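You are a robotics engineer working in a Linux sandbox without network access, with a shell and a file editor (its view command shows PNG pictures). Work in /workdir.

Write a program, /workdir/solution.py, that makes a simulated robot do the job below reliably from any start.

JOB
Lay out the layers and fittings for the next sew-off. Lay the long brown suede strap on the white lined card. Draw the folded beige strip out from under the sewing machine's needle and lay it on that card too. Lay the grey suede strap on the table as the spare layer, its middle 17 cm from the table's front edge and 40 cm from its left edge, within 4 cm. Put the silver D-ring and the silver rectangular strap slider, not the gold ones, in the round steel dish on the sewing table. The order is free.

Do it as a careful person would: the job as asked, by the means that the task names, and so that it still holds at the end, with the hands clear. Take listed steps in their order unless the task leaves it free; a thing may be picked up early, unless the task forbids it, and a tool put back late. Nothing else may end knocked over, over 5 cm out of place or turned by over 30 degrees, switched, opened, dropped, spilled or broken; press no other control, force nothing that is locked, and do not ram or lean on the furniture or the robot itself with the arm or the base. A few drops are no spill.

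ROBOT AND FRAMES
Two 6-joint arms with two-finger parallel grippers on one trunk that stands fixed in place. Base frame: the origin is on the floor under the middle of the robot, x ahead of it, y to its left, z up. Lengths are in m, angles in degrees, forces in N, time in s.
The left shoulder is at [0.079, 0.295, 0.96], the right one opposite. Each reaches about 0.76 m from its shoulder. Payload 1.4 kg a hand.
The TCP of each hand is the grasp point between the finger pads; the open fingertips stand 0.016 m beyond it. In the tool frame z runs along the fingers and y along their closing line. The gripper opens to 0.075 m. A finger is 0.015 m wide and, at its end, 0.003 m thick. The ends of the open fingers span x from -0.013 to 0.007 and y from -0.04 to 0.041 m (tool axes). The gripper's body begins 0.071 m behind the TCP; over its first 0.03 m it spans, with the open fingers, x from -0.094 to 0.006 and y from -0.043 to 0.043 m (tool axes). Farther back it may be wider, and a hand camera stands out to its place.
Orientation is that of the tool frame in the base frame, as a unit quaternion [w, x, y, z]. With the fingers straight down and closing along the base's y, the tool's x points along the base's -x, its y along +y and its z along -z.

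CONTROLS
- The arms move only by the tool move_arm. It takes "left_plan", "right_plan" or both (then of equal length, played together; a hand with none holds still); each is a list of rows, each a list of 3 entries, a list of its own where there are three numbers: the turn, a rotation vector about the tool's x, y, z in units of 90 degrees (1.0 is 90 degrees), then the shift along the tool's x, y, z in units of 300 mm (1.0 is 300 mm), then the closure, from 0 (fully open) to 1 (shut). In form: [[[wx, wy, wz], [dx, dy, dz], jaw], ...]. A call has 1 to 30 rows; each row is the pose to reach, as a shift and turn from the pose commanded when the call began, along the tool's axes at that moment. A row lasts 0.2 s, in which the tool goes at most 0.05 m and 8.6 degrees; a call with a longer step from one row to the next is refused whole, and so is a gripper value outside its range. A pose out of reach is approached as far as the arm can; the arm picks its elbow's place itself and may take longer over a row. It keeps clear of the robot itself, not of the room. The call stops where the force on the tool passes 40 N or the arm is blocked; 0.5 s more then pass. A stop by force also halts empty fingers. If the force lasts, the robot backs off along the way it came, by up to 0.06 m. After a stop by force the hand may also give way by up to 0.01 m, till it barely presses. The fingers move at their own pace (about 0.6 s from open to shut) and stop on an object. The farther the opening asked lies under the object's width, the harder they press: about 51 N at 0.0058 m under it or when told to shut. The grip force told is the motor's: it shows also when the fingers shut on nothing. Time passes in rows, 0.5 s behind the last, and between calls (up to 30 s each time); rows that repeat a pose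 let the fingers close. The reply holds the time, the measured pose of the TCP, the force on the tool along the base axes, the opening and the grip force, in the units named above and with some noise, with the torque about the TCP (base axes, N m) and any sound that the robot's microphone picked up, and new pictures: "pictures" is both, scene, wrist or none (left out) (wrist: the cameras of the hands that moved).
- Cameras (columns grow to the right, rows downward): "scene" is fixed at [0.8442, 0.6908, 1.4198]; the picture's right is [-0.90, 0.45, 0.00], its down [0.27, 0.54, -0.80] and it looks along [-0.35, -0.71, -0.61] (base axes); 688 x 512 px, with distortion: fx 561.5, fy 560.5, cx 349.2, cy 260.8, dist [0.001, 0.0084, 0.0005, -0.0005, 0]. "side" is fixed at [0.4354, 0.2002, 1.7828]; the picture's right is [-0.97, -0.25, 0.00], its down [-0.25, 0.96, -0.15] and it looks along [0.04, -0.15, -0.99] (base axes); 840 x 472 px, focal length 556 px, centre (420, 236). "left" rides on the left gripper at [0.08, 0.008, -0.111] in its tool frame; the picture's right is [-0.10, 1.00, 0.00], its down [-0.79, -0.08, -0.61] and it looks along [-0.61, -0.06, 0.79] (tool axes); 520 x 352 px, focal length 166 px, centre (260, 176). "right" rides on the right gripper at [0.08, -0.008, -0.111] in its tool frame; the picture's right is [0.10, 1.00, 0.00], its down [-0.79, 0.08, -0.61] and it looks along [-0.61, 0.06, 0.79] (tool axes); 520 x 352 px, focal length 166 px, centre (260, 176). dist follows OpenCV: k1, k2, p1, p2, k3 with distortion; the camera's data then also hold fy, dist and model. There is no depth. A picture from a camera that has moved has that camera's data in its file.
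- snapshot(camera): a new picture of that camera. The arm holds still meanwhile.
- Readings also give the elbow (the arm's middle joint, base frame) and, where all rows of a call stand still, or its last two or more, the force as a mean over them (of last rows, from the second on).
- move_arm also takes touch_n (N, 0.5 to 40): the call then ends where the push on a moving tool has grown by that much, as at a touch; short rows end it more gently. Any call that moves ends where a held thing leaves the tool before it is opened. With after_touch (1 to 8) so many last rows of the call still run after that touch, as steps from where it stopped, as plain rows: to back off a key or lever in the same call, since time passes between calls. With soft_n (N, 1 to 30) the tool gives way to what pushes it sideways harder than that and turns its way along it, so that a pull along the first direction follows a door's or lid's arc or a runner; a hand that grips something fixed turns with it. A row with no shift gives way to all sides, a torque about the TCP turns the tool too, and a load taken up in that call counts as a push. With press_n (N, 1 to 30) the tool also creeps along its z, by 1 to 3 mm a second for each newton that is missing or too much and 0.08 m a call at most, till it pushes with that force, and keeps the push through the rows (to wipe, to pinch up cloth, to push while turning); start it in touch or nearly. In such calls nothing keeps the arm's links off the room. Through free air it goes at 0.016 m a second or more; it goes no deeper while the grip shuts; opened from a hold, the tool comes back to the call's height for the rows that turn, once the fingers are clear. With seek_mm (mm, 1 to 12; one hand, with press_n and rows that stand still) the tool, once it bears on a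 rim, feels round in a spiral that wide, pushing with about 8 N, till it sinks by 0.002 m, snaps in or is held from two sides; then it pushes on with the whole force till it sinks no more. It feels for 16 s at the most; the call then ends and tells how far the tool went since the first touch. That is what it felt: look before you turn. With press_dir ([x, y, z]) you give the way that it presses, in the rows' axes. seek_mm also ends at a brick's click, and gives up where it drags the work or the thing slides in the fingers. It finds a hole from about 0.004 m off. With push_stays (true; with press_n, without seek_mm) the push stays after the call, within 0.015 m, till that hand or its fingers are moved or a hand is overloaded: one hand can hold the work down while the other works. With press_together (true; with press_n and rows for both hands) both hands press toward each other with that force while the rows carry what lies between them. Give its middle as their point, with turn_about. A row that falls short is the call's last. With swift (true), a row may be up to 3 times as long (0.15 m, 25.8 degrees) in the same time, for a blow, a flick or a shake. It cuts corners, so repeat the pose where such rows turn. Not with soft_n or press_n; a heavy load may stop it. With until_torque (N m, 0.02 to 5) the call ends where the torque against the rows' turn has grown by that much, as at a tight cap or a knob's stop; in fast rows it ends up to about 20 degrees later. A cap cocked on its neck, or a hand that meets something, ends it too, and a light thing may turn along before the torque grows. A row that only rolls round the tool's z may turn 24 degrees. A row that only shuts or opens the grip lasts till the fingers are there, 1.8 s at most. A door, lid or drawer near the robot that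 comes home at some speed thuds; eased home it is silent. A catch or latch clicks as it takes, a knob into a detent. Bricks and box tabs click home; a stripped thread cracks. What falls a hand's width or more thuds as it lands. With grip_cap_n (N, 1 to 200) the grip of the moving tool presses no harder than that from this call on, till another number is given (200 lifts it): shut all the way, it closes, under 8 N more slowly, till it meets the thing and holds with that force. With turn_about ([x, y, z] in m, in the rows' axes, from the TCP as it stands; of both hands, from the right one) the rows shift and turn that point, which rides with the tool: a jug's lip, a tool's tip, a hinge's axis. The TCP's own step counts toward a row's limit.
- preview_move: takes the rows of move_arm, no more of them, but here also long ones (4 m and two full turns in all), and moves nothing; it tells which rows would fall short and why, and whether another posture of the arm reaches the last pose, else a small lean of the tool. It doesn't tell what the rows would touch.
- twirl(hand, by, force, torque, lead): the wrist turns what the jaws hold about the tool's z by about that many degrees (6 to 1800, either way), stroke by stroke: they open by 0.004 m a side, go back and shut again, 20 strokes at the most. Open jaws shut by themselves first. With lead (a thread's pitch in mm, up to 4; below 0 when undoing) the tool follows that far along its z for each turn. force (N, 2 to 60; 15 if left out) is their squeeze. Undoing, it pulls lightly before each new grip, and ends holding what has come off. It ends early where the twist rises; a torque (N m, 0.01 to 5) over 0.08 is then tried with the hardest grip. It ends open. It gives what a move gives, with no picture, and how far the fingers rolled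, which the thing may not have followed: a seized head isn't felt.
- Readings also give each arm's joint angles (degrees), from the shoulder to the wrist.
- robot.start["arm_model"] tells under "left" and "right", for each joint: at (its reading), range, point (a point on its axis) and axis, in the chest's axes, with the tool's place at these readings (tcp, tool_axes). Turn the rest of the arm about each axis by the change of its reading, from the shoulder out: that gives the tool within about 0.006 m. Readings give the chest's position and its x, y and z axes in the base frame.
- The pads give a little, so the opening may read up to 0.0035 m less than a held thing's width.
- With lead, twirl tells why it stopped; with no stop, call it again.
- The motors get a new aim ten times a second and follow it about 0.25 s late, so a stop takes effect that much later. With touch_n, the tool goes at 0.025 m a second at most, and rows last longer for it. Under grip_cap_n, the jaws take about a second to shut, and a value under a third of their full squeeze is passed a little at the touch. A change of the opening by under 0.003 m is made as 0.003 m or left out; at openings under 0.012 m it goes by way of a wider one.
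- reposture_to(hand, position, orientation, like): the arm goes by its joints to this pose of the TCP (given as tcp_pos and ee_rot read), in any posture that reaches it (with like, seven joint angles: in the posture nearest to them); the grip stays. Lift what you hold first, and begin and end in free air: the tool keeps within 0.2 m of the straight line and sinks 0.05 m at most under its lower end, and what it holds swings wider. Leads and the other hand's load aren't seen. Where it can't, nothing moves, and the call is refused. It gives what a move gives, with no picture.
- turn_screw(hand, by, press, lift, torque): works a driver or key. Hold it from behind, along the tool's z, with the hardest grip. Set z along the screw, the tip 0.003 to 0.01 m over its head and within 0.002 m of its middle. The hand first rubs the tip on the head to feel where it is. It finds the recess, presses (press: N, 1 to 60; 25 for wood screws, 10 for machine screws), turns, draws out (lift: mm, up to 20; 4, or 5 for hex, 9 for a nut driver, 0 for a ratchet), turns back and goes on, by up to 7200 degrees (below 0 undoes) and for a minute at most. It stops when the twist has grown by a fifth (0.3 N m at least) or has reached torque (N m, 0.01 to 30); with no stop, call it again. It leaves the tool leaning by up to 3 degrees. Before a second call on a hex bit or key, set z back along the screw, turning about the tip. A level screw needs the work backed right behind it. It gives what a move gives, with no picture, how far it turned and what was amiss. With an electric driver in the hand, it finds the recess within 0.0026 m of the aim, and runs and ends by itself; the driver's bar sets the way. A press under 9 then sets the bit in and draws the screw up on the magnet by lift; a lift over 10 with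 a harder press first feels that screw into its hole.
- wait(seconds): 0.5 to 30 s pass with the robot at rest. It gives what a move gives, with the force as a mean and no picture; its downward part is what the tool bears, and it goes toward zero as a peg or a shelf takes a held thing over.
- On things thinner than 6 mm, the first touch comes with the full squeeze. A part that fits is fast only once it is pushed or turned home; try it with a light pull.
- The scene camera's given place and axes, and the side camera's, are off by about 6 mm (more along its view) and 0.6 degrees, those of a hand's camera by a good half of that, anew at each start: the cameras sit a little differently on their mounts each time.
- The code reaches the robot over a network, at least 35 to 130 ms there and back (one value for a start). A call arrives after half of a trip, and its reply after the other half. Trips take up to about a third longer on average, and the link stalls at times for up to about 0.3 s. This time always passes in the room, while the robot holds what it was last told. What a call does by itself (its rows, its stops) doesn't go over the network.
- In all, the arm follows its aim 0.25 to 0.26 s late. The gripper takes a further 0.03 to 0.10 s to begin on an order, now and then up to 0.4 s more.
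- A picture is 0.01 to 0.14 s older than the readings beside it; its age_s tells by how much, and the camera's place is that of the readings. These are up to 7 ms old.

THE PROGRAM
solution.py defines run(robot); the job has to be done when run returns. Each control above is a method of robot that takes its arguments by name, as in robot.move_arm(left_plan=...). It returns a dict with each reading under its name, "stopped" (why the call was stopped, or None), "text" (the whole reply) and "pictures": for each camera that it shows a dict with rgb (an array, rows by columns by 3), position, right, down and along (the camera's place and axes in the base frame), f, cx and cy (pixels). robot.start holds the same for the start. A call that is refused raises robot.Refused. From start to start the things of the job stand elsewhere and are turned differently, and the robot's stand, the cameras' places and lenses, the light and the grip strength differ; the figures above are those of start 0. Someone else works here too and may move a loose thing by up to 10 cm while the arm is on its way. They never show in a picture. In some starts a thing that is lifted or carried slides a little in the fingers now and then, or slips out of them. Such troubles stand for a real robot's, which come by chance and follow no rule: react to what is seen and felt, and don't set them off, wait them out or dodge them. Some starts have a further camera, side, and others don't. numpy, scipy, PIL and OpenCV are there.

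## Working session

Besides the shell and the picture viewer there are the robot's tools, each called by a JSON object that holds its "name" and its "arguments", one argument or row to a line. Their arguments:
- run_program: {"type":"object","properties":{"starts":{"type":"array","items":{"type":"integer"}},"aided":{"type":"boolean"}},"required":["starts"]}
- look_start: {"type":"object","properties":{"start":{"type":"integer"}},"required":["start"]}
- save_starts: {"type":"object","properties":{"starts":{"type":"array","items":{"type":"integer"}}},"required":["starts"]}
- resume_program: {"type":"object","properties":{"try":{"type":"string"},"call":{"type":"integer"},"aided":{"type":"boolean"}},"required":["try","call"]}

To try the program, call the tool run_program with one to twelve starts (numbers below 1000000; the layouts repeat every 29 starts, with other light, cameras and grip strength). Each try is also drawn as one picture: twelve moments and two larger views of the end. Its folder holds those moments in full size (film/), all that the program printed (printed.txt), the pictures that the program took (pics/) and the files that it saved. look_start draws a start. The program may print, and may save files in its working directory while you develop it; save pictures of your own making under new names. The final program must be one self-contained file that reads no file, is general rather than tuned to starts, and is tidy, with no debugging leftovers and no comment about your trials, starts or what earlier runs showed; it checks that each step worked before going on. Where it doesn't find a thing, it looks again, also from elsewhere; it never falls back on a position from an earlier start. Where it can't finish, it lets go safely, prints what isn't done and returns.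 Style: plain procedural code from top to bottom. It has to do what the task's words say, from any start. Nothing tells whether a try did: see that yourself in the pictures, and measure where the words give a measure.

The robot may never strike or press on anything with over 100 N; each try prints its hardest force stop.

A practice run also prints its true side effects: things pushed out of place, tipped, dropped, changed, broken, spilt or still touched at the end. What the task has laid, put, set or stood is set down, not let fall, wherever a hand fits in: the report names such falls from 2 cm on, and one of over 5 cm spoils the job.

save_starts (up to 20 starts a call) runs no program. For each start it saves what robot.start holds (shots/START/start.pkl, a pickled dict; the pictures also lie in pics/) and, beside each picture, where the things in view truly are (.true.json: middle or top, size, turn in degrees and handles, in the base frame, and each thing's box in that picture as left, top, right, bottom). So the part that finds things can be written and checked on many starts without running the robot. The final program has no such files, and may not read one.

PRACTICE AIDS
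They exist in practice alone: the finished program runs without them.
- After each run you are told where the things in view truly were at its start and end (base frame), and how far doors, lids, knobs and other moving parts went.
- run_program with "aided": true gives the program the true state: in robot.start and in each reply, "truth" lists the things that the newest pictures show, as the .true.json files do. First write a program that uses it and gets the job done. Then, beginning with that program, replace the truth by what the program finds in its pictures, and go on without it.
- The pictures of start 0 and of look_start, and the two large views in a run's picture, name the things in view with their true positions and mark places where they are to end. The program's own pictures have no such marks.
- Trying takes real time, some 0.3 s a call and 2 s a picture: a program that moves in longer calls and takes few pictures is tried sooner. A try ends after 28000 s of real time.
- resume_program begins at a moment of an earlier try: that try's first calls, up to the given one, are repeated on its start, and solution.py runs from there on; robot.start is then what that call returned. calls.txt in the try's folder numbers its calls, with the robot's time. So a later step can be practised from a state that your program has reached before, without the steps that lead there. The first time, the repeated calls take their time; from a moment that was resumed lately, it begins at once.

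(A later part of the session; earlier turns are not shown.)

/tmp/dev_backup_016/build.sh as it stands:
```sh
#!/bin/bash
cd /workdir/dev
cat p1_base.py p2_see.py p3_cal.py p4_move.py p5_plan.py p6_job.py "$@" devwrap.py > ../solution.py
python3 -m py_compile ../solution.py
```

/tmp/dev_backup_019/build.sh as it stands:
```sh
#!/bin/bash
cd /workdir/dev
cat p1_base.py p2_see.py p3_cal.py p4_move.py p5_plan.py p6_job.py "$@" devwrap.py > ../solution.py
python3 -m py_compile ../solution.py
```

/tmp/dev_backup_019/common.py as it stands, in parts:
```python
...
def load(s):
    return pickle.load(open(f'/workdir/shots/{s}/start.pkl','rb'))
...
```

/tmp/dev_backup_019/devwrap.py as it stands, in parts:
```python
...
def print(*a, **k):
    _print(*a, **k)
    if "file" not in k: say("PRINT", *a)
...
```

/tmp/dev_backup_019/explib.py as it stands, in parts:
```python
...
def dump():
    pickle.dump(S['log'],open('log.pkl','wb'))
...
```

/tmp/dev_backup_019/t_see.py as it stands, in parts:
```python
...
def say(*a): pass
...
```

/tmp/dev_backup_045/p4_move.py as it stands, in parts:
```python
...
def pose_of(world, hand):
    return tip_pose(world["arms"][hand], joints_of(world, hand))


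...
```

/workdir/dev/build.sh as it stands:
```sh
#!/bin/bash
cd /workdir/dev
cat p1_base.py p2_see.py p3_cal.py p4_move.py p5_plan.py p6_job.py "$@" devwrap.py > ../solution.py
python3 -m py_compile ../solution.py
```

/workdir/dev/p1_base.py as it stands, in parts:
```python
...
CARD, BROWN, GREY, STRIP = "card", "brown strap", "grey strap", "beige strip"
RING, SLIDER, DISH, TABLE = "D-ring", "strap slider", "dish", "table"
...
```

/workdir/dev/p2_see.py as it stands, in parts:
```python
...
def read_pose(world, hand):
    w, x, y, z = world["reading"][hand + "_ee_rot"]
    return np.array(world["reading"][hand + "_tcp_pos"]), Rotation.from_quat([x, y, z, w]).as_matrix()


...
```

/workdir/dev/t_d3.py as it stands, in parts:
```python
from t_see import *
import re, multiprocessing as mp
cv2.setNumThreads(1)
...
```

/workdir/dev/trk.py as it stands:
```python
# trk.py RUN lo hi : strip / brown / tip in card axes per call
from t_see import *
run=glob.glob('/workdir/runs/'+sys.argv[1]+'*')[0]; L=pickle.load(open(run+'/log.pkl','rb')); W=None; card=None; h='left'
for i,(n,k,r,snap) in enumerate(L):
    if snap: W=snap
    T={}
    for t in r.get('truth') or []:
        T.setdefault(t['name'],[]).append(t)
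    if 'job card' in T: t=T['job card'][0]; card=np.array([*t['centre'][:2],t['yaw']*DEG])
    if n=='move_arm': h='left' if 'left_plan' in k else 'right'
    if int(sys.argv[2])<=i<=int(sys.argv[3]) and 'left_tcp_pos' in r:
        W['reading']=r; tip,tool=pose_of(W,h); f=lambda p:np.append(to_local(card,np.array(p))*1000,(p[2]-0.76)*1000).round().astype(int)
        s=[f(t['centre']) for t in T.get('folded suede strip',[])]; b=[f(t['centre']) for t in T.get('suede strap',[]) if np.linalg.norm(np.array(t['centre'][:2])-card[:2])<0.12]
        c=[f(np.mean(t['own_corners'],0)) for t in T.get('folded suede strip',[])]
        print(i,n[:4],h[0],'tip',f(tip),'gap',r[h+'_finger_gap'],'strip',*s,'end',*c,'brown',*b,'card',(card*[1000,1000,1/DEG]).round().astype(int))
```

```bash
cd /workdir/dev; sed -n '/===== beige/,/===== final/p' ../runs/056_start355/say.txt | cut -c1-150; python3 trk.py 056_start355 195 228
```

```text
174 ===== beige strip
174 pinch beige strip left cost 0.8 tilt 64 offset -0.051
182 touch [0.0033 0.0005 0.0003] 1 0.011
184 gap 0.037 7.2 [ 0.0056 -0.0001  0.    ]
187 drawn 0.0365 [-0.0521 -0.0505  0.004 ]
190 pinch beige strip left cost 1.3 tilt 40 offset -0.029
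197 touch [-0.0009 -0.0003 -0.0004] 0 0.006
199 gap 0.0048 54.6 [ 0.003   0.0002 -0.0009]
202   find side card (array([0.258, 0.304, 1.873]), 0.0)
203   find scene card (array([0.258, 0.304, 1.873]), 0.66)
203 lay cost 1.5 tilt 29 heading 287
206   find left card (array([0.258, 0.304, 1.873]), 0.65)
217 touch [0.0015 0.0002 0.0016] 2 0.012
218 release 0.0048 [-0.0018 -0.0033  0.0118]
224   rides [0.2  0.73] 6544 [6.48 6.5  5.81]
226   find scene beige strip (array([0.24 , 0.303, 1.863]), 0.48)
226   find scene card (array([0.258, 0.304, 1.873]), 0.28)
227   find side beige strip (array([0.239, 0.304, 1.863]), 0.38)
227   find side card (array([0.258, 0.304, 1.873]), 0.32)
227 ===== final
195 move l tip [-30 213  62] gap 0.0745 strip [-39 240  70] end [-62 288 101] brown [ 0 18  8] card [260 304 -73]
196 move l tip [-31 212  58] gap 0.0745 strip [-39 240  70] end [-62 288 101] brown [ 0 18  8] card [260 304 -73]
197 move l tip [-30 214  57] gap 0.0745 strip [-39 240  70] end [-62 288 101] brown [ 0 18  8] card [260 304 -73]
198 move l tip [-30 216  57] gap 0.0048 strip [-40 241  71] end [-65 296  86] brown [ 0 18  8] card [260 304 -73]
199 move l tip [-21 197  81] gap 0.0048 strip [-32 223  89] end [-58 282  83] brown [ 0 18  8] card [260 304 -73]
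200 move l tip [ 11 140  89] gap 0.0048 strip [ -1 167  98] end [-27 226  92] brown [ 0 18  8] card [260 304 -73]
203 move l tip [-32 -15  46] gap 0.0048 strip [ -2 -19  48] end [ 61 -30  32] brown [ 0 18  8] card [260 304 -73]
204 wait l tip [-32 -15  46] gap 0.0048 strip [ -2 -19  48] end [ 61 -30  31] brown [ 0 18  8] card [260 304 -73]
206 move l tip [-29 -16  42] gap 0.0048 strip [  2 -21  44] end [ 64 -32  29] brown [ 0 18  8] card [260 304 -73]
207 move l tip [-30 -16  37] gap 0.0048 strip [  1 -21  39] end [ 63 -33  24] brown [ 0 18  8] card [260 304 -73]
208 move l tip [-30 -14  33] gap 0.0048 strip [  0 -20  35] end [ 63 -31  18] brown [ 0 18  8] card [260 304 -73]
209 move l tip [-29 -14  28] gap 0.0048 strip [  1 -20  30] end [ 63 -31  13] brown [ 0 18  8] card [260 304 -73]
210 move l tip [-29 -16  23] gap 0.0048 strip [  1 -21  25] end [ 64 -32   8] brown [ 0 18  8] card [260 304 -73]
211 move l tip [-29 -17  17] gap 0.0048 strip [  2 -22  20] end [ 64 -35   7] brown [ 0 18  8] card [260 304 -73]
212 move l tip [-30 -15  12] gap 0.0048 strip [  2 -22  16] end [ 64 -35  11] brown [ 0 18  8] card [260 304 -73]
213 move l tip [-30 -14   8] gap 0.0048 strip [  1 -21  15] end [ 62 -35  16] brown [ 0 18  8] card [260 304 -73]
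214 move l tip [-30 -13   4] gap 0.0048 strip [  0 -21  13] end [ 60 -36  22] brown [ 0 18  8] card [260 304 -72]
215 move l tip [-30 -13   3] gap 0.0048 strip [  1 -21  13] end [ 59 -35  22] brown [ 0 18  8] card [260 304 -72]
216 move l tip [-31 -13   3] gap 0.0048 strip [  0 -21  13] end [ 59 -35  22] brown [ 0 18  8] card [260 303 -72]
217 move l tip [-28 -17  13] gap 0.0048 strip [  2 -23  17] end [ 65 -37  10] brown [-1 17  8] card [260 303 -72]
218 move l tip [-29 -16  13] gap 0.0462 strip [  0 -19  11] end [ 61 -23  29] brown [-1 22  8] card [260 303 -72]
219 wait l tip [-29 -16  13] gap 0.0462 strip [  0 -19  11] end [ 61 -23  29] brown [-1 22  8] card [260 303 -72]
221 move l tip [-62 -17  71] gap 0.0462 strip [  0 -19  11] end [ 61 -23  29] brown [-1 22  8] card [260 303 -72]
222 wait l tip [-63 -16  72] gap 0.0462 strip [  0 -19  11] end [ 61 -23  29] brown [-1 22  8] card [260 303 -72]
224 move l tip [-141   85  236] gap 0.0462 strip [  0 -19  11] end [ 61 -23  29] brown [-1 22  8] card [260 303 -72]
```

```bash
cd /workdir/dev; sed -n '/===== beige/,/===== final/p' ../runs/056_start350/say.txt | cut -c1-150; a=$(grep "===== beige" ../runs/056_start350/say.txt | cut -d' ' -f1); b=$(grep "===== final" ../runs/056_start350/say.txt | cut -d' ' -f1); python3 trk.py 056_start350 $((a)) $b
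```

```text
184 ===== beige strip
184 pinch beige strip right cost 0.8 tilt 70 offset -0.049
198 touch [ 0.0025 -0.      0.002 ] 2 0.022
200 gap 0.0384 3.4 [0.0037 0.0005 0.0041]
204 drawn 0.0114 [-0.069   0.0005  0.0067]
208 pinch beige strip right cost 1.1 tilt 56 offset -0.029
215 touch [-0.0013 -0.0009 -0.0021] 0 0.007
217 gap 0.0049 60.1 [0.0029 0.0011 0.0061]
220   find side card (array([0.616, 0.043, 0.279]), 0.66)
220 lay cost 0.6 tilt 45 heading 16
224   find right card (array([0.616, 0.043, 0.279]), 0.68)
234 touch [ 0.0022  0.0026 -0.0009] 1 0.011
235 release 0.0049 [0.0018 0.0006 0.0087]
241   rides [-0.03  0.44] 5753 [5.49 6.66 5.13]
243   find scene beige strip (array([0.604, 0.054, 0.344]), 0.69)
243   find scene card (array([0.616, 0.043, 0.279]), 0.46)
243 ===== final
184 move r tip [-10  85  86] gap 0.0745 strip [-152  132   70] end [-203  147  100] brown [ 4 19  7] card [ 620   35 -164]
185 move r tip [-11  86  88] gap 0.0616 strip [-152  132   70] end [-203  147  100] brown [ 4 19  7] card [ 620   35 -164]
186 move r tip [-105  106   89] gap 0.0616 strip [-152  132   70] end [-203  147  100] brown [ 4 19  7] card [ 620   35 -164]
187 move r tip [-105  108   86] gap 0.0616 strip [-152  132   70] end [-203  147  100] brown [ 4 19  7] card [ 620   35 -164]
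188 move r tip [-102  109   74] gap 0.0616 strip [-152  132   70] end [-203  147  100] brown [ 4 19  7] card [ 620   35 -164]
189 move r tip [-101  108   70] gap 0.0616 strip [-152  132   70] end [-203  147  100] brown [ 4 19  7] card [ 620   35 -164]
190 move r tip [-102  106   72] gap 0.0616 strip [-152  132   70] end [-203  147  100] brown [ 4 19  7] card [ 620   35 -164]
191 move r tip [-102  108   71] gap 0.0616 strip [-152  132   70] end [-203  147  100] brown [ 4 19  7] card [ 620   35 -164]
192 move r tip [-106  106   77] gap 0.0616 strip [-152  132   70] end [-203  147  100] brown [ 4 19  7] card [ 620   35 -164]
193 move r tip [-105  108   74] gap 0.0616 strip [-152  132   70] end [-203  147  100] brown [ 4 19  7] card [ 620   35 -164]
194 move r tip [-104  109   71] gap 0.0616 strip [-152  132   70] end [-203  147  100] brown [ 4 19  7] card [ 620   35 -164]
195 move r tip [-103  106   69] gap 0.0616 strip [-152  132   70] end [-203  147  100] brown [ 4 19  7] card [ 620   35 -164]
196 move r tip [-104  108   68] gap 0.0616 strip [-152  132   70] end [-203  147  100] brown [ 4 19  7] card [ 620   35 -164]
197 move r tip [-106  108   68] gap 0.0616 strip [-152  132   70] end [-203  147  100] brown [ 4 19  7] card [ 620   35 -164]
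198 move r tip [-107  108   70] gap 0.0616 strip [-152  132   70] end [-203  147  100] brown [ 4 19  7] card [ 620   35 -164]
199 move r tip [-107  108   70] gap 0.0384 strip [-152  130   71] end [-204  145  101] brown [ 4 19  7] card [ 620   35 -164]
200 move r tip [-74 102  77] gap 0.035 strip [-118  128   70] end [-175  144   93] brown [ 4 19  7] card [ 620   35 -164]
201 move r tip [-14  85  77] gap 0.035 strip [-57 108  72] end [-109  122  102] brown [ 4 19  7] card [ 620   35 -164]
202 move r tip [-39  88  80] gap 0.0213 strip [-83 100  75] end [-134  103  107] brown [ 4 19  7] card [ 620   35 -164]
203 move r tip [-41  89  77] gap 0.0114 strip [-83  97  77] end [-130   98  116] brown [ 4 19  7] card [ 620   35 -164]
204 move r tip [-41  89  75] gap 0.0623 strip [-85 105  70] end [-138  116  100] brown [ 4 19  7] card [ 620   35 -164]
205 move r tip [-39  89  73] gap 0.0623 strip [-85 105  70] end [-138  116  100] brown [ 4 19  7] card [ 620   35 -164]
206 move r tip [-40  88  83] gap 0.0623 strip [-85 105  70] end [-138  116  100] brown [ 4 19  7] card [ 620   35 -164]
207 move r tip [-40  89  85] gap 0.0623 strip [-85 105  70] end [-138  116  100] brown [ 4 19  7] card [ 620   35 -164]
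208 move r tip [-37  88  92] gap 0.0623 strip [-85 105  70] end [-138  116  100] brown [ 4 19  7] card [ 620   35 -164]
209 move r tip [-37  87  93] gap 0.0745 strip [-85 105  70] end [-138  116  100] brown [ 4 19  7] card [ 620   35 -164]
210 move r tip [-57  92  84] gap 0.0745 strip [-85 105  70] end [-138  116  100] brown [ 4 19  7] card [ 620   35 -164]
211 move r tip [-57  94  77] gap 0.0745 strip [-85 105  70] end [-138  116  100] brown [ 4 19  7] card [ 620   35 -164]
212 move r tip [-56  93  74] gap 0.0745 strip [-85 105  70] end [-138  116  100] brown [ 4 19  7] card [ 620   35 -164]
213 move r tip [-57  95  69] gap 0.0745 strip [-85 105  70] end [-138  116  100] brown [ 4 19  7] card [ 620   35 -164]
214 move r tip [-55  94  60] gap 0.0745 strip [-85 105  70] end [-138  116  100] brown [ 4 19  7] card [ 620   35 -164]
215 move r tip [-55  96  55] gap 0.0745 strip [-85 105  70] end [-138  116  100] brown [ 4 19  7] card [ 620   35 -164]
216 move r tip [-59  93  68] gap 0.0049 strip [-87 107  84] end [-136  120  121] brown [ 4 19  7] card [ 620   35 -164]
217 move r tip [-39  88  80] gap 0.0049 strip [-66 104  94] end [-110  115  134] brown [ 4 19  7] card [ 620   35 -164]
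218 move r tip [27 71 83] gap 0.0049 strip [ 1 87 96] end [-44  97 136] brown [ 4 19  7] card [ 620   35 -164]
220 move r tip [ 29 -17  61] gap 0.0049 strip [-2 -8 71] end [-56 -11 101] brown [ 4 19  7] card [ 620   35 -164]
221 move r tip [ 31 -20  52] gap 0.0049 strip [  0 -10  62] end [-52 -14  93] brown [ 4 19  7] card [ 620   35 -164]
222 wait r tip [ 31 -20  53] gap 0.0049 strip [  0 -10  63] end [-52 -14  93] brown [ 4 19  7] card [ 620   35 -164]
224 move r tip [ 29 -24  52] gap 0.0049 strip [ -2 -15  62] end [-54 -18  93] brown [ 4 19  7] card [ 620   35 -164]
225 move r tip [ 32 -22  45] gap 0.0049 strip [  1 -14  54] end [-51 -17  85] brown [ 4 19  7] card [ 620   35 -164]
226 move r tip [ 32 -22  41] gap 0.0049 strip [  0 -14  51] end [-52 -17  83] brown [ 4 19  7] card [ 620   35 -164]
227 move r tip [ 30 -22  37] gap 0.0049 strip [  0 -14  46] end [-52 -17  78] brown [ 4 19  7] card [ 620   35 -164]
228 move r tip [ 31 -21  31] gap 0.0049 strip [  0 -14  42] end [-52 -17  73] brown [ 4 19  7] card [ 620   35 -164]
229 move r tip [ 30 -21  28] gap 0.0049 strip [ -1 -14  37] end [-53 -17  68] brown [ 4 19  7] card [ 620   35 -164]
230 move r tip [ 32 -20  21] gap 0.0049 strip [  1 -13  32] end [-51 -16  63] brown [ 4 19  7] card [ 620   35 -164]
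231 move r tip [ 34 -20  12] gap 0.0049 strip [  3 -12  21] end [-49 -16  52] brown [ 5 20  7] card [ 620   35 -164]
232 move r tip [ 31 -20   9] gap 0.0049 strip [  1 -13  19] end [-51 -16  51] brown [ 3 20  7] card [ 621   36 -165]
233 move r tip [ 30 -22   8] gap 0.0049 strip [ -2 -14  19] end [-54 -18  50] brown [ 1 20  7] card [ 621   36 -165]
234 move r tip [ 31 -20  10] gap 0.0049 strip [  0 -12  19] end [-52 -16  50] brown [ 3 21  7] card [ 621   36 -165]
235 move r tip [ 30 -26  10] gap 0.046 strip [  0 -15  11] end [-56 -13  37] brown [-2 30  7] card [ 622   31 -164]
236 wait r tip [ 30 -26  10] gap 0.046 strip [  0 -15  11] end [-56 -13  37] brown [-2 30  7] card [ 622   31 -164]
238 move r tip [ 80 -24  51] gap 0.046 strip [  0 -15  11] end [-56 -13  37] brown [ 6 32  7] card [ 622   31 -164]
239 wait r tip [ 80 -24  51] gap 0.046 strip [  0 -15  11] end [-56 -13  37] brown [ 6 32  7] card [ 622   31 -164]
241 move r tip [455 387 242] gap 0.046 strip [  0 -15  11] end [-56 -13  37] brown [ 6 32  7] card [ 622   31 -164]
```

```bash
cd /workdir; sed -n 200,232p runs/055_start355/calls.txt | awk '{printf "%s@%s:%s ",$1,$2,substr($4,1,4)}'; echo; cat > solution.py <<'E'
import numpy as np
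def run(robot):
    r = robot.start
    s = robot.snapshot(camera="left")
    t = robot.snapshot(camera="scene")
    T = {x["name"] + str(round(x["centre"][1], 1)): (x["centre"], x.get("yaw")) for x in s["truth"] + t["truth"] if x["name"] in ("job card", "suede strap", "folded suede strip")}
    print(r.get("left_tcp_pos"), r.get("left_ee_rot"), r.get("left_joint angles"), r.get("left_force"), r.get("left_finger_gap"), T)
E
cat runs/055_start355/pics/238_left.json | head -c 600
```

```text
200@327.2:move 201@330.0:move 202@330.1:snap 203@330.3:snap 204@336.7:move 205@338.3:wait 206@338.4:snap 207@339.3:move 208@340.1:move 209@340.9:move 210@341.8:move 211@342.6:move 212@343.4:move 213@344.2:move 214@345.0:move 215@345.9:move 216@346.7:move 217@347.6:move 218@348.5:move 219@349.5:move 220@350.3:move 221@352.9:wait 222@353.7:repo 223@354.7:move 224@355.9:move 225@357.5:wait 226@357.6:snap 227@359.9:move 228@361.4:wait 229@361.6:snap 230@366.9:move 231@367.0:snap 232@367.4:snap 
{"position": [0.204, 0.4571, 0.8824], "right": [0.9771, 0.2031, 0.0634], "down": [0.0213, -0.39, 0.9206], "along": [0.2117, -0.8981, -0.3854], "f": 166.5, "cx": 260.0, "cy": 176.0, "age_s": 0.047}
```

{"name": "resume_program", "arguments": {
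  "try": "055_start355",
  "call": 217,
  "aided": true
}}

```text
start 355: the program ran to its end; ended at 348 s after 2 calls; force stops 0; side effects: suede loop is still touched; picture: runs/057_start355/film.png
truly, at the start (base frame, m): suede strap middle [0.17, 0.467, 0.761], its own corners [[0.104, 0.425, 0.763], [0.138, 0.396, 0.761], [0.236, 0.509, 0.761], [0.201, 0.538, 0.763]], 100% lying open; job card middle [0.26, 0.304, 0.76], turned -73.0 degrees; folded suede strip middle [0.532, 0.462, 0.83], its own corners [[0.557, 0.514, 0.859], [0.584, 0.487, 0.859], [0.583, 0.485, 0.861], [0.556, 0.512, 0.861]], 45% lying open; suede strap middle [0.022, 0.587, 0.761], its own corners [[-0.049, 0.555, 0.763], [-0.02, 0.521, 0.761], [0.094, 0.618, 0.761], [0.065, 0.652, 0.763]], 100% lying open; sewing table front top [0.396, 0.184, 0.76], turned -45.0 degrees; D-ring middle [0.303, 0.142, 0.762], turned -114.0 degrees; fittings dish middle [0.468, 0.028, 0.781], turned 30.0 degrees; strap slider middle [0.398, 0.258, 0.762], turned -62.0 degrees; thread tension dial middle [0.529, 0.405, 0.926], turned to -0.0 degrees (shut 0.0, open 240.0); zigzag slider middle [0.566, 0.354, 1.001], slid to 0.0 (shut 0.0, open 0.036); foot pressure knob middle [0.535, 0.466, 1.054], turned to 90.0 degrees (shut 0.0, open 180.0); needle bar middle [0.531, 0.458, 0.884], slid to -0.0 (shut -0.024, open 0.01); presser foot middle [0.535, 0.467, 0.863], slid to 0.0114 (shut 0.0, open 0.012); presser foot thumb screw middle [0.53, 0.477, 0.86], turned to 0.0 degrees (shut 0.0, open 90.0); slide plate middle [0.498, 0.49, 0.821], slid to 0.0 (shut 0.0, open 0.05); doubled suede offcut middle [0.346, 0.557, 0.762], its own corners [[0.344, 0.624, 0.761], [0.384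, 0.612, 0.761], [0.385, 0.604, 0.762], [0.345, 0.617, 0.762]], 55% lying open
truly, at the end (base frame, m): suede strap middle [0.288, 0.306, 0.768], its own corners [[0.288, 0.383, 0.761], [0.245, 0.371, 0.761], [0.289, 0.229, 0.767], [0.331, 0.242, 0.771]], 97% lying open; job card middle [0.276, 0.303, 0.76], turned -76.0 degrees; folded suede strip middle [0.253, 0.296, 0.779], its own corners [[0.28, 0.253, 0.817], [0.244, 0.242, 0.812], [0.246, 0.244, 0.814], [0.282, 0.255, 0.817]], 30% lying open; suede strap middle [0.165, 0.463, 0.765], its own corners [[0.097, 0.425, 0.762], [0.129, 0.394, 0.761], [0.232, 0.501, 0.767], [0.2, 0.532, 0.768]], 100% lying open; sewing table front top [0.396, 0.184, 0.76], turned -45.0 degrees; D-ring middle [0.443, 0.041, 0.776], turned -151.0 degrees; fittings dish middle [0.468, 0.028, 0.781], turned 30.0 degrees; strap slider middle [0.475, 0.008, 0.776], turned -31.0 degrees; doubled suede offcut middle [0.346, 0.557, 0.762], its own corners [[0.344, 0.624, 0.761], [0.384, 0.612, 0.761], [0.385, 0.604, 0.762], [0.345, 0.617, 0.762]], 55% lying open; doubled suede offcut middle [0.282, 0.6, 0.762], its own corners [[0.301, 0.658, 0.761], [0.336, 0.63, 0.761], [0.329, 0.624, 0.762], [0.294, 0.652, 0.762]], 55% lying open; slide plate middle [0.498, 0.49, 0.821], slid to 0.0 (shut 0.0, open 0.05); doubled suede offcut middle [0.235, 0.653, 0.762], its own corners [[0.253, 0.723, 0.761], [0.287, 0.702, 0.761], [0.284, 0.69, 0.762], [0.251, 0.712, 0.762]], 56% lying open; thread tension dial middle [0.529, 0.405, 0.926], turned to 0.0 degrees (shut 0.0, open 240.0); presser foot thumb screw middle [0.53, 0.477, 0.86], turned to 0.0 degrees (shut 0.0, open 90.0); presser foot middle [0.535, 0.467, 0.863], slid to 0.0117 (shut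 0.0, open 0.012); zigzag slider middle [0.566, 0.354, 1.001], slid to 0.0 (shut 0.0, open 0.036)
truly, parts that move: thread tension dial turns from 0 (shut) to 240 (open) degrees: -0 at the start, -0 to -0 on the way, 0 at the end; zigzag slider slides from 0 (shut) to 36 (open) mm: 0 at the start, 0 to 0 on the way, 0 at the end; foot pressure knob turns from 0 (shut) to 180 (open) degrees: 90 at the start, 90 to 90 on the way, 90 at the end; needle bar slides from -24 (shut) to 10 (open) mm: -0 at the start, -0 to -0 on the way, -0 at the end; presser foot slides from 0 (shut) to 12 (open) mm: 11.4 at the start, 11.4 to 11.7 on the way, 11.7 at the end; presser foot thumb screw turns from 0 (shut) to 90 (open) degrees: 0 at the start, 0 to 0 on the way, 0 at the end; slide plate slides from 0 (shut) to 50 (open) mm: 0 at the start, 0 to 0 on the way, 0 at the end; stitch length dial turns from 0 (shut) to 250 (open) degrees: 200 at the start, 200 to 200 on the way, 200 at the end
[0.2397, 0.3338, 0.7824] [0.23, 0.587, 0.763, -0.141] [-26.3, 2.2, 0.0, 155.0, 26.1, 58.8, -102.3] [-1.6, -0.5, 14.7] 0.0044 {'suede strap0.3': ([0.288, 0.306, 0.768], None), 'job card0.3': ([0.276, 0.303, 0.76], -76.0), 'folded suede strip0.3': ([0.252, 0.296, 0.779], None), 'suede strap0.5': ([0.165, 0.463, 0.765], None)}
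```

{"name": "resume_program", "arguments": {
  "try": "055_start355",
  "call": 220,
  "aided": true
}}

```text
start 355: the program ran to its end; ended at 351 s after 2 calls; force stops 0; side effects: suede loop is still touched; picture: runs/058_start355/film.png
truly, at the start (base frame, m): suede strap middle [0.17, 0.467, 0.761], its own corners [[0.104, 0.425, 0.763], [0.138, 0.396, 0.761], [0.236, 0.509, 0.761], [0.201, 0.538, 0.763]], 100% lying open; job card middle [0.26, 0.304, 0.76], turned -73.0 degrees; folded suede strip middle [0.532, 0.462, 0.83], its own corners [[0.557, 0.514, 0.859], [0.584, 0.487, 0.859], [0.583, 0.485, 0.861], [0.556, 0.512, 0.861]], 45% lying open; suede strap middle [0.022, 0.587, 0.761], its own corners [[-0.049, 0.555, 0.763], [-0.02, 0.521, 0.761], [0.094, 0.618, 0.761], [0.065, 0.652, 0.763]], 100% lying open; sewing table front top [0.396, 0.184, 0.76], turned -45.0 degrees; D-ring middle [0.303, 0.142, 0.762], turned -114.0 degrees; fittings dish middle [0.468, 0.028, 0.781], turned 30.0 degrees; strap slider middle [0.398, 0.258, 0.762], turned -62.0 degrees; thread tension dial middle [0.529, 0.405, 0.926], turned to -0.0 degrees (shut 0.0, open 240.0); zigzag slider middle [0.566, 0.354, 1.001], slid to 0.0 (shut 0.0, open 0.036); foot pressure knob middle [0.535, 0.466, 1.054], turned to 90.0 degrees (shut 0.0, open 180.0); needle bar middle [0.531, 0.458, 0.884], slid to -0.0 (shut -0.024, open 0.01); presser foot middle [0.535, 0.467, 0.863], slid to 0.0114 (shut 0.0, open 0.012); presser foot thumb screw middle [0.53, 0.477, 0.86], turned to 0.0 degrees (shut 0.0, open 90.0); slide plate middle [0.498, 0.49, 0.821], slid to 0.0 (shut 0.0, open 0.05); doubled suede offcut middle [0.346, 0.557, 0.762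], its own corners [[0.344, 0.624, 0.761], [0.384, 0.612, 0.761], [0.385, 0.604, 0.762], [0.345, 0.617, 0.762]], 55% lying open
truly, at the end (base frame, m): suede strap middle [0.295, 0.309, 0.768], its own corners [[0.29, 0.386, 0.761], [0.248, 0.371, 0.761], [0.301, 0.232, 0.767], [0.341, 0.248, 0.771]], 96% lying open; job card middle [0.288, 0.305, 0.76], turned -80.0 degrees; folded suede strip middle [0.257, 0.296, 0.779], its own corners [[0.279, 0.253, 0.819], [0.246, 0.241, 0.807], [0.248, 0.242, 0.81], [0.281, 0.255, 0.82]], 29% lying open; suede strap middle [0.165, 0.463, 0.765], its own corners [[0.097, 0.425, 0.762], [0.129, 0.394, 0.761], [0.232, 0.501, 0.767], [0.2, 0.532, 0.768]], 100% lying open; sewing table front top [0.396, 0.184, 0.76], turned -45.0 degrees; D-ring middle [0.443, 0.041, 0.776], turned -151.0 degrees; fittings dish middle [0.468, 0.028, 0.781], turned 30.0 degrees; strap slider middle [0.475, 0.008, 0.776], turned -31.0 degrees; doubled suede offcut middle [0.346, 0.557, 0.762], its own corners [[0.344, 0.624, 0.761], [0.384, 0.612, 0.761], [0.385, 0.604, 0.762], [0.345, 0.617, 0.762]], 55% lying open; doubled suede offcut middle [0.282, 0.6, 0.762], its own corners [[0.301, 0.658, 0.761], [0.336, 0.63, 0.761], [0.329, 0.624, 0.762], [0.294, 0.652, 0.762]], 55% lying open; slide plate middle [0.498, 0.49, 0.821], slid to 0.0 (shut 0.0, open 0.05); doubled suede offcut middle [0.235, 0.653, 0.762], its own corners [[0.253, 0.723, 0.761], [0.287, 0.702, 0.761], [0.284, 0.69, 0.762], [0.251, 0.712, 0.762]], 56% lying open; thread tension dial middle [0.529, 0.405, 0.926], turned to 0.0 degrees (shut 0.0, open 240.0); presser foot thumb screw middle [0.53, 0.477, 0.86], turned to 0.0 degrees (shut 0.0, open 90.0); presser foot middle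 [0.535, 0.467, 0.863], slid to 0.0117 (shut 0.0, open 0.012); zigzag slider middle [0.566, 0.354, 1.001], slid to 0.0 (shut 0.0, open 0.036)
truly, parts that move: thread tension dial turns from 0 (shut) to 240 (open) degrees: -0 at the start, -0 to -0 on the way, 0 at the end; zigzag slider slides from 0 (shut) to 36 (open) mm: 0 at the start, 0 to 0 on the way, 0 at the end; foot pressure knob turns from 0 (shut) to 180 (open) degrees: 90 at the start, 90 to 90 on the way, 90 at the end; needle bar slides from -24 (shut) to 10 (open) mm: -0 at the start, -0 to -0 on the way, -0 at the end; presser foot slides from 0 (shut) to 12 (open) mm: 11.4 at the start, 11.4 to 11.7 on the way, 11.7 at the end; presser foot thumb screw turns from 0 (shut) to 90 (open) degrees: 0 at the start, 0 to 0 on the way, 0 at the end; slide plate slides from 0 (shut) to 50 (open) mm: 0 at the start, 0 to 0 on the way, 0 at the end
[0.2392, 0.3327, 0.7781] [0.23, 0.589, 0.761, -0.145] [-26.3, 3.6, 0.0, 155.2, 24.9, 58.6, -102.8] [1.5, 0.1, 23.9] 0.0044 {'suede strap0.3': ([0.295, 0.309, 0.768], None), 'job card0.3': ([0.288, 0.305, 0.76], -80.0), 'folded suede strip0.3': ([0.257, 0.296, 0.779], None), 'suede strap0.5': ([0.165, 0.463, 0.765], None)}
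```

```bash
cd /workdir/dev; python3 - <<'E'
import pickle,numpy as np
L=pickle.load(open('/workdir/runs/056_start355/log.pkl','rb'))
print(L[0][2]['arm_model']['left']['range'])
for i in range(203,222):
    r=L[i][2]
    if 'left_tcp_pos' in r: print(i,L[i][0][:4],r['left_tcp_pos'],r['left_joint angles'],r['left_force'])
E
grep -l "SHORT" ../runs/04[0-9]*/say.txt ../runs/05*/say.txt | wc -l; grep "SHORT \['" ../runs/04[0-9]*/say.txt ../runs/05*/say.txt | cut -c1-330
```

```text
[[-148.0, 173.0], [-88.0, 118.0], [0.0, 0.0], [2.0, 175.0], [-88.0, 88.0], [2.0, 178.0], [-118.0, 118.0]]
203 move [0.235, 0.3381, 0.8207] [-26.4, -6.6, 0.0, 150.2, 40.9, 60.8, -101.5] [1.8, -0.4, -0.6]
204 wait [0.235, 0.3381, 0.8207] [-26.4, -6.6, 0.0, 150.2, 40.9, 60.8, -101.5] [1.7, -0.6, 0.3]
206 move [0.2344, 0.3347, 0.8161] [-26.4, -6.3, 0.0, 151.5, 39.1, 59.8, -102.4] [3.4, 1.4, 0.9]
207 move [0.2342, 0.3357, 0.8113] [-26.7, -5.1, 0.0, 152.0, 37.7, 59.8, -102.9] [1.5, -0.5, 0.8]
208 move [0.2358, 0.336, 0.8072] [-26.5, -4.2, 0.0, 152.4, 36.0, 59.9, -102.8] [0.0, -0.4, 0.9]
209 move [0.2352, 0.3352, 0.8018] [-26.2, -3.0, 0.0, 152.9, 34.3, 60.1, -102.5] [0.6, 0.7, 1.4]
210 move [0.2342, 0.3349, 0.797] [-26.3, -1.9, 0.0, 153.6, 32.6, 60.1, -102.4] [-0.5, -1.1, 0.6]
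211 move [0.2324, 0.3342, 0.7913] [-26.3, -0.5, 0.0, 154.2, 31.0, 60.1, -102.4] [-1.2, -1.1, 1.2]
212 move [0.234, 0.3354, 0.7862] [-26.4, 1.4, 0.0, 154.2, 29.2, 60.1, -102.5] [0.3, -0.8, 2.0]
213 move [0.2357, 0.3358, 0.782] [-26.3, 2.2, 0.0, 154.8, 27.1, 60.1, -102.4] [-0.1, 0.8, 3.0]
214 move [0.2356, 0.3357, 0.7782] [-26.3, 3.1, 0.0, 155.3, 25.5, 60.1, -102.5] [-0.9, 0.9, 6.2]
215 move [0.2355, 0.3358, 0.7775] [-26.3, 3.5, 0.0, 155.2, 25.4, 60.0, -101.9] [-2.3, 1.0, 12.9]
216 move [0.2357, 0.3357, 0.777] [-26.6, 3.9, 0.0, 155.1, 25.3, 59.7, -102.0] [-5.5, 1.2, 25.0]
217 move [0.2328, 0.3322, 0.7871] [-26.0, 0.9, 0.0, 154.5, 29.4, 59.7, -101.2] [2.9, 4.5, -3.0]
218 move [0.2333, 0.3333, 0.7875] [-26.0, 0.7, 0.0, 154.5, 29.4, 59.9, -102.1] [-1.0, 0.1, -0.9]
219 wait [0.2334, 0.3333, 0.7875] [-26.0, 0.7, 0.0, 154.5, 29.4, 59.9, -102.1] [-0.6, -0.5, -0.7]
221 move [0.2228, 0.3652, 0.8447] [-36.5, -6.9, 0.0, 144.2, 53.8, 61.3, -114.0] [-1.3, -2.1, -2.5]
4
```

```bash
cd /workdir/dev; cat > t_setdown.py <<'E'
from t_see import *
import re, multiprocessing as mp
def one(run):
    try: L=pickle.load(open(run+'/log.pkl','rb')); T=open(run+'/say.txt').read().split('\n')
    except Exception: return []
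    out=[]; name=None
    for j,line in enumerate(T):
        m=re.match(r'(\d+) ===== (.*)',line)
        if m: name=m.group(2)
        m=re.match(r'(\d+) touch \[(.*?)\] (\d+) (\S+)',line)
        if m and j+1<len(T) and ' release ' in T[j+1]:
            end=int(m.group(1)); hfin=float(m.group(2).split()[2]); lagfin=float(m.group(4))
            i=end-1
            while L[i][0]=='move_arm' and L[i][3] is None: i-=1
            k=i
            while L[k][3] is None: k-=1
            W=L[k][3]; h='left' if 'left_plan' in L[end-1][1] else 'right'
            # integrate the command backwards: shifts along the commanded axes are close to the measured ones
            rows=[]; T0={}
            for q in range(k-3,min(end+6,len(L))):
                n,kw,r,_=L[q]
                for t in r.get('truth') or []:
                    if t['name']=='job card': T0['card']=np.array([*t['centre'][:2],t['yaw']])
                    if t['name']=='folded suede strip': T0['strip']=np.array(t['centre'])
                if 'left_tcp_pos' not in r: continue
                W['reading']=r; tip,tool=pose_of(W,h)
                st=[t for t in r.get('truth') or [] if t['name']=={BROWN:'suede strap',GREY:'suede strap',STRIP:'folded suede strip',RING:'D-ring',SLIDER:'strap slider'}.get(name)]
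                z=min(st,key=lambda t:np.linalg.norm(np.array(t['centre'])-tip))['centre'][2] if st else np.nan
                dz=(read_pose(W,h)[1]@np.array(kw[h+'_plan'][-1][1])*0.3)[2] if h+'_plan' in kw else 0
                rows.append(dict(q=q,n=n,tip=tip,dz=dz,F=r[h+'_force'][2],z=z,card=T0.get('card'),gap=r[h+'_finger_gap']))
            out.append(dict(run=os.path.basename(run),name=name,hand=h,end=end,first=i+1,hfin=hfin,lagfin=lagfin,rows=rows,hang=W.get('pinch',{}).get('hang')))
    return out
if __name__=='__main__':
    import os
    runs=sorted(r for r in glob.glob('/workdir/runs/0[345]*') if int(r[14:17])>=39)
    with mp.Pool(2) as P: R=sum(P.map(one,runs),[])
    pickle.dump(R,open('/tmp/setdown.pkl','wb')); print(len(R))
E
sed -i 's/^import re, multi/import os, re, multi/' t_setdown.py; ./build.sh; timeout 570 python3 t_setdown.py
cat > t_setdown2.py <<'E'
import pickle,numpy as np,sys
R=pickle.load(open('/tmp/setdown.pkl','rb'))
for s in R:
    if s['name']!=sys.argv[1]: continue
    rows=[r for r in s['rows'] if s['first']<=r['q']<s['end']]; zf=rows[-1]['tip'][2]
    c0=rows[0]['card']; c1=s['rows'][-1]['card']; ce=rows[-1]['card']
    lag=s['lagfin']; lags=[]
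    for a,b in zip(rows[::-1],rows[-2::-1]+[None]):
        lags.append(lag)
        if b: lag-= (a['tip'][2]-b['tip'][2])-a['dz']
    lags=lags[::-1]
    print(s['run'][:3]+s['run'][9:],'hang%2d'%(s['hang']*1000 if s['hang'] is not None else -1),'card %2d/%2d'%(np.linalg.norm((ce-c0)[:2])*1000,np.linalg.norm((c1-c0)[:2])*1000) if c0 is not None else '',' '.join('%d,%d,%d'%(round((r['tip'][2]-zf+s['hfin'])*1000),round(l*1000),round(r['F'])) for r,l in list(zip(rows,lags))[-8:]))
E
python3 t_setdown2.py "beige strip"
```

```text
262
039236 hang 0 card  5/ 4 27,7,0 23,9,1 19,9,2 13,8,2 10,10,3 8,14,2 8,18,4 8,23,3
039242 hang 0 card  0/ 0 31,5,2 24,4,2 21,5,2 15,5,2 11,6,2 6,6,2 6,11,3 5,15,5
039253 hang 0 card  0/ 1 28,3,0 25,5,2 19,3,-1 16,6,1 10,5,1 5,4,2 3,8,2 3,13,5
039265 hang10 card  3/ 3 25,5,1 10,-5,-1 11,1,-1 10,5,1 3,3,1 2,7,-1 -1,9,2 0,15,2
039271 hang14 card  2/ 3 26,6,2 19,4,0 14,3,2 12,7,3 7,7,2 2,7,1 -2,8,4 -2,13,4
039294 hang14 card  0/ 1 24,4,1 24,9,1 18,8,1 9,3,1 7,7,2 4,8,1 3,12,3 2,17,4
040241 hang11 card  3/ 3 20,-1,1 19,3,2 15,4,0 9,3,3 7,7,2 6,10,4 5,15,7 5,20,6
040243 hang12 card  2/ 3 34,3,1 26,1,1 25,4,2 20,4,3 14,4,3 7,2,1 6,6,3 6,11,4
040244 hang 0 card  4/ 2 32,4,1 28,6,1 23,5,2 18,5,1 12,4,3 7,5,3 7,9,2 6,14,3
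040247 hang 0 card  1/ 1 32,2,0 27,2,3 22,3,3 17,3,1 14,4,2 8,3,3 7,7,4 7,12,4
040248 hang14 card  1/ 2 29,8,2 23,8,2 18,8,2 14,8,2 9,9,2 4,8,1 1,10,3 0,15,3
040265 hang 0 card  1/ 3 26,11,2 19,10,1 15,10,2 9,9,4 9,14,3 6,16,2 6,21,4 6,26,4
042250 hang12 card  4/ 4 27,3,2 24,5,2 19,4,3 13,3,2 8,3,2 5,6,4 5,10,4 5,15,6
042251 hang 0 card  4/ 3 27,3,2 23,4,3 17,3,1 13,3,2 6,2,1 5,5,3 5,10,5 4,14,5
042252 hang 0 card  2/ 2 31,6,2 26,6,2 22,7,2 16,7,2 13,8,2 8,8,3 8,13,4 8,18,5
042254 hang 0 card  0/ 0 28,3,0 26,6,2 22,7,2 16,6,1 11,6,4 6,6,2 4,9,4 4,14,3
042255 hang 9 card  3/ 3 28,3,2 23,3,3 18,3,2 13,3,2 8,3,2 3,3,3 2,7,5 1,11,5
042256 hang 2 card  1/ 2 28,7,1 22,7,0 19,8,1 14,9,0 10,9,1 3,8,1 1,11,2 1,16,4
042268 hang 0 card  0/ 0 31,2,1 26,2,1 21,2,0 16,1,2 11,2,2 5,1,2 1,2,2 0,6,13
043257 hang 8 card  0/ 1 28,2,1 25,4,1 22,6,1 16,5,2 11,5,3 6,6,2 1,6,2 0,10,3
043258 hang 0 card  0/ 0 23,3,2 19,4,1 15,5,2 11,5,1 7,7,2 5,10,3 6,15,4 5,20,4
043259 hang 0 card  0/ 1 31,7,2 25,5,0 20,6,1 15,5,1 10,5,2 5,5,2 4,10,2 4,14,3
043260 hang14 card  1/ 1 28,9,0 21,6,2 19,9,1 11,6,1 7,7,1 2,7,2 -1,9,3 -1,14,4
043261 hang14 card  1/ 1 27,8,1 22,7,0 20,10,2 13,8,1 9,10,2 2,7,1 3,13,2 2,17,3
043263 hang 9 card  0/ 0 34,10,2 24,6,2 19,6,2 15,6,0 13,9,2 7,8,2 1,8,1 1,12,0
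043264 hang 0 card  0/ 1 32,7,1 25,5,0 20,5,0 11,2,0 11,6,0 6,6,2 6,11,4 6,16,4
043266 hang 7 card  2/ 2 31,6,2 26,6,2 22,6,2 16,6,2 10,4,0 6,6,0 5,10,5 4,14,4
043267 hang 0 card  2/ 2 28,4,1 24,5,2 20,6,3 16,7,1 12,8,3 7,8,4 7,12,5 6,17,4
043269 hang 1 card  0/ 1 13,-7,0 16,0,1 12,2,1 8,3,0 8,7,1 4,9,2 -1,9,3 -1,14,4
049311 hang 0 card  0/ 0 28,4,2 23,3,1 20,5,2 18,8,2 10,5,3 6,6,3 5,10,3 5,15,4
049319 hang 0 card  0/ 0 34,9,0 28,8,2 18,3,1 18,8,2 16,11,2 8,8,2 7,12,3 6,16,3
049320 hang 7 card  3/ 3 27,3,2 24,4,1 19,5,1 14,4,2 10,5,3 3,4,2 0,5,4 0,10,3
049321 hang11 card  1/ 1 30,11,1 23,8,2 13,4,1 14,9,2 9,9,1 2,7,2 1,11,2 1,16,4
049322 hang 0 card  0/ 1 27,7,1 20,5,-1 16,6,1 10,5,0 7,8,1 6,11,2 6,16,4 6,21,5
049323 hang 2 card  1/ 1 19,9,1 14,9,2 11,10,4 7,12,3 6,16,3 5,20,4 4,24,4 4,29,5
052325 hang 0 card  2/ 2 33,3,-1 27,3,1 25,5,2 21,6,2 14,5,3 8,3,2 7,7,4 7,12,5
052326 hang 0 card  0/ 0 30,0,2 25,1,1 20,0,1 16,1,2 11,1,1 6,1,2 2,2,5 1,6,16
052327 hang11 card  0/ 0 21,-4,0 19,-1,0 18,3,0 6,-4,-1 5,0,-1 3,3,1 -2,3,1 -2,8,2
054338 hang 0 card  0/ 0 22,2,2 17,2,3 11,1,3 8,2,2 6,6,5 5,10,4 5,15,4 4,20,5
054339 hang15 card  2/ 2 30,2,1 26,2,1 20,1,0 15,2,2 11,2,2 5,1,3 1,2,2 1,7,4
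054340 hang 6 card  2/ 2 29,4,2 23,3,0 19,4,2 14,4,1 12,6,1 7,7,3 1,5,2 0,10,3
054341 hang 0 card  4/ 3 26,7,2 17,2,1 16,7,3 14,9,2 8,8,2 4,9,3 4,14,4 4,19,4
054342 hang 9 card  2/ 2 27,2,2 23,4,1 18,3,3 11,1,3 7,2,3 3,3,4 1,6,3 0,10,5
054343 hang 0 card  0/ 0 32,8,0 28,9,2 19,4,1 15,5,-1 10,5,1 9,9,3 2,7,2 1,11,3
054344 hang 3 card  0/ 0 25,8,2 20,8,2 14,7,2 8,5,2 5,7,3 3,10,2 3,15,2 3,20,4
054345 hang13 card  3/ 3 29,9,2 23,8,0 18,8,2 10,6,1 7,8,2 4,9,2 2,13,3 2,17,4
054346 hang 0 card  2/ 2 30,5,2 27,7,2 22,7,1 16,5,2 11,6,2 6,5,1 5,10,2 4,14,5
054347 hang 0 card  1/ 1 25,6,2 21,7,1 18,8,2 10,6,2 7,7,2 5,11,3 6,16,4 6,21,6
054348 hang16 card  0/ 0 32,8,2 28,8,0 24,9,0 19,10,0 14,10,1 10,10,2 1,7,2 1,11,3
054349 hang12 card  2/ 2 32,2,1 24,-1,3 21,1,3 18,3,3 14,4,1 6,1,1 2,3,2 2,7,3
056350 hang 8 card  1/ 4 32,8,3 28,10,2 22,9,1 19,10,1 12,9,2 3,4,1 0,7,2 -1,11,2
056355 hang 0 card  1/ 1 27,3,1 22,2,1 16,2,1 11,1,2 7,2,3 3,3,6 2,8,13 2,12,25
```

```bash
cd /workdir/dev && ls && wc -l p*.py final_053.py && for f in p*.py; do cmp $f backup_053/$f; done; cat final.py
```

```text
backup_032
backup_033
backup_038
backup_043
backup_053
build.sh
calfit.py
calfit2.py
calls.py
cj.py
common.py
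devwrap.py
e1.py
e2.py
ed.py
edgefit.py
endv.py
explib.py
feat.py
final.py
final_044.py
final_053.py
fstat.py
gaps.py
geo.py
jj.py
jumps.py
kin.py
mkfit.py
out
ov.py
p1_base.py
p2_see.py
p3_cal.py
p4_move.py
p5_plan.py
p6_job.py
perr.py
pics.py
press.py
rep.py
resume.py
score.py
sv.py
t_body.py
t_bow.py
t_cal.py
t_cam.py
t_col.py
t_d.py
t_d2.py
t_d3.py
t_dish.py
t_end.py
t_end10.py
t_end2.py
t_end3.py
t_end5.py
t_end6.py
t_end7.py
t_end8.py
t_end9.py
t_far.py
t_fit.py
t_fit2.py
t_fit3.py
t_fit4.py
t_fitheld.py
t_g.py
t_held.py
t_lift.py
t_look7.py
t_mount.py
t_mount2.py
t_near.py
t_plan.py
t_plan2.py
t_reach.py
t_reg.py
t_ride.py
t_ride2.py
t_see.py
t_setdown.py
t_setdown2.py
t_share.py
t_skew.py
t_splay.py
t_strip.py
t_strip2.py
t_strip3.py
t_survey.py
t_sway.py
t_table.py
t_vis.py
tdstat.py
tips.py
trf.py
trk.py
truepose.py
tv.py
x1.py
x2.py
x3.py
x4.py
x5.py
x5a.py
x6.py
x7.py
x8.py
x_noside.py
xa.py
xb.py
xc.py
xlib.py
zoom.py
zz.py
   194 p1_base.py
   352 p2_see.py
   145 p3_cal.py
   242 p4_move.py
   135 p5_plan.py
   423 p6_job.py
    18 perr.py
    11 pics.py
    29 press.py
  1469 final_053.py
  3018 total
# builds the clean program: python3 final.py [out]
import re,sys,ast
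src=''.join(open('/workdir/dev/'+f).read() for f in ('p1_base.py','p2_see.py','p3_cal.py','p4_move.py','p5_plan.py','p6_job.py'))
src=''.join(l for l in src.splitlines(True) if not re.match(r'\s*(say\(|DEV[\[.])',l)).rstrip()+'\n'
out=sys.argv[1] if sys.argv[1:] else '/workdir/solution.py'
open(out,'w').write(src); tree=ast.parse(src)
loads=[n.id for n in ast.walk(tree) if isinstance(n,ast.Name) and isinstance(n.ctx,ast.Load)]
top=set()
for n in tree.body:
    names=[n.name] if isinstance(n,ast.FunctionDef) else [a.asname or a.name for a in n.names] if isinstance(n,(ast.Import,ast.ImportFrom)) else [m.id for m in ast.walk(n) if isinstance(m,ast.Name) and isinstance(m.ctx,ast.Store)]
    top|=set(names)
    for x in names:
        if x not in loads and x!='run': print('unused',x)
import builtins
for f in tree.body:
    if isinstance(f,ast.FunctionDef):
        st={m.id for m in ast.walk(f) if isinstance(m,ast.Name) and isinstance(m.ctx,ast.Store)}|{m.arg for m in ast.walk(f) if isinstance(m,ast.arg)}|{m.name for m in ast.walk(f) if isinstance(m,(ast.FunctionDef,ast.ExceptHandler)) and m is not f and m.name}
        ld={m.id for m in ast.walk(f) if isinstance(m,ast.Name) and isinstance(m.ctx,ast.Load)}
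        for x in st-ld-{'_'}: print('unused local',f.name,x)
        for x in ld-st-top-set(dir(builtins)): print('UNDEFINED',f.name,x)
        for x in st&top: print('shadows',f.name,x)
L=src.split('\n')
print(len(L),'lines; longest',max(map(len,L)),'; over 130:',sum(len(l)>130 for l in L), '; triple blanks',len(re.findall(r'\n\n\n\n',src)))cmp: backup_053/perr.py: No such file or directory
cmp: backup_053/pics.py: No such file or directory
cmp: backup_053/press.py: No such file or directory
```

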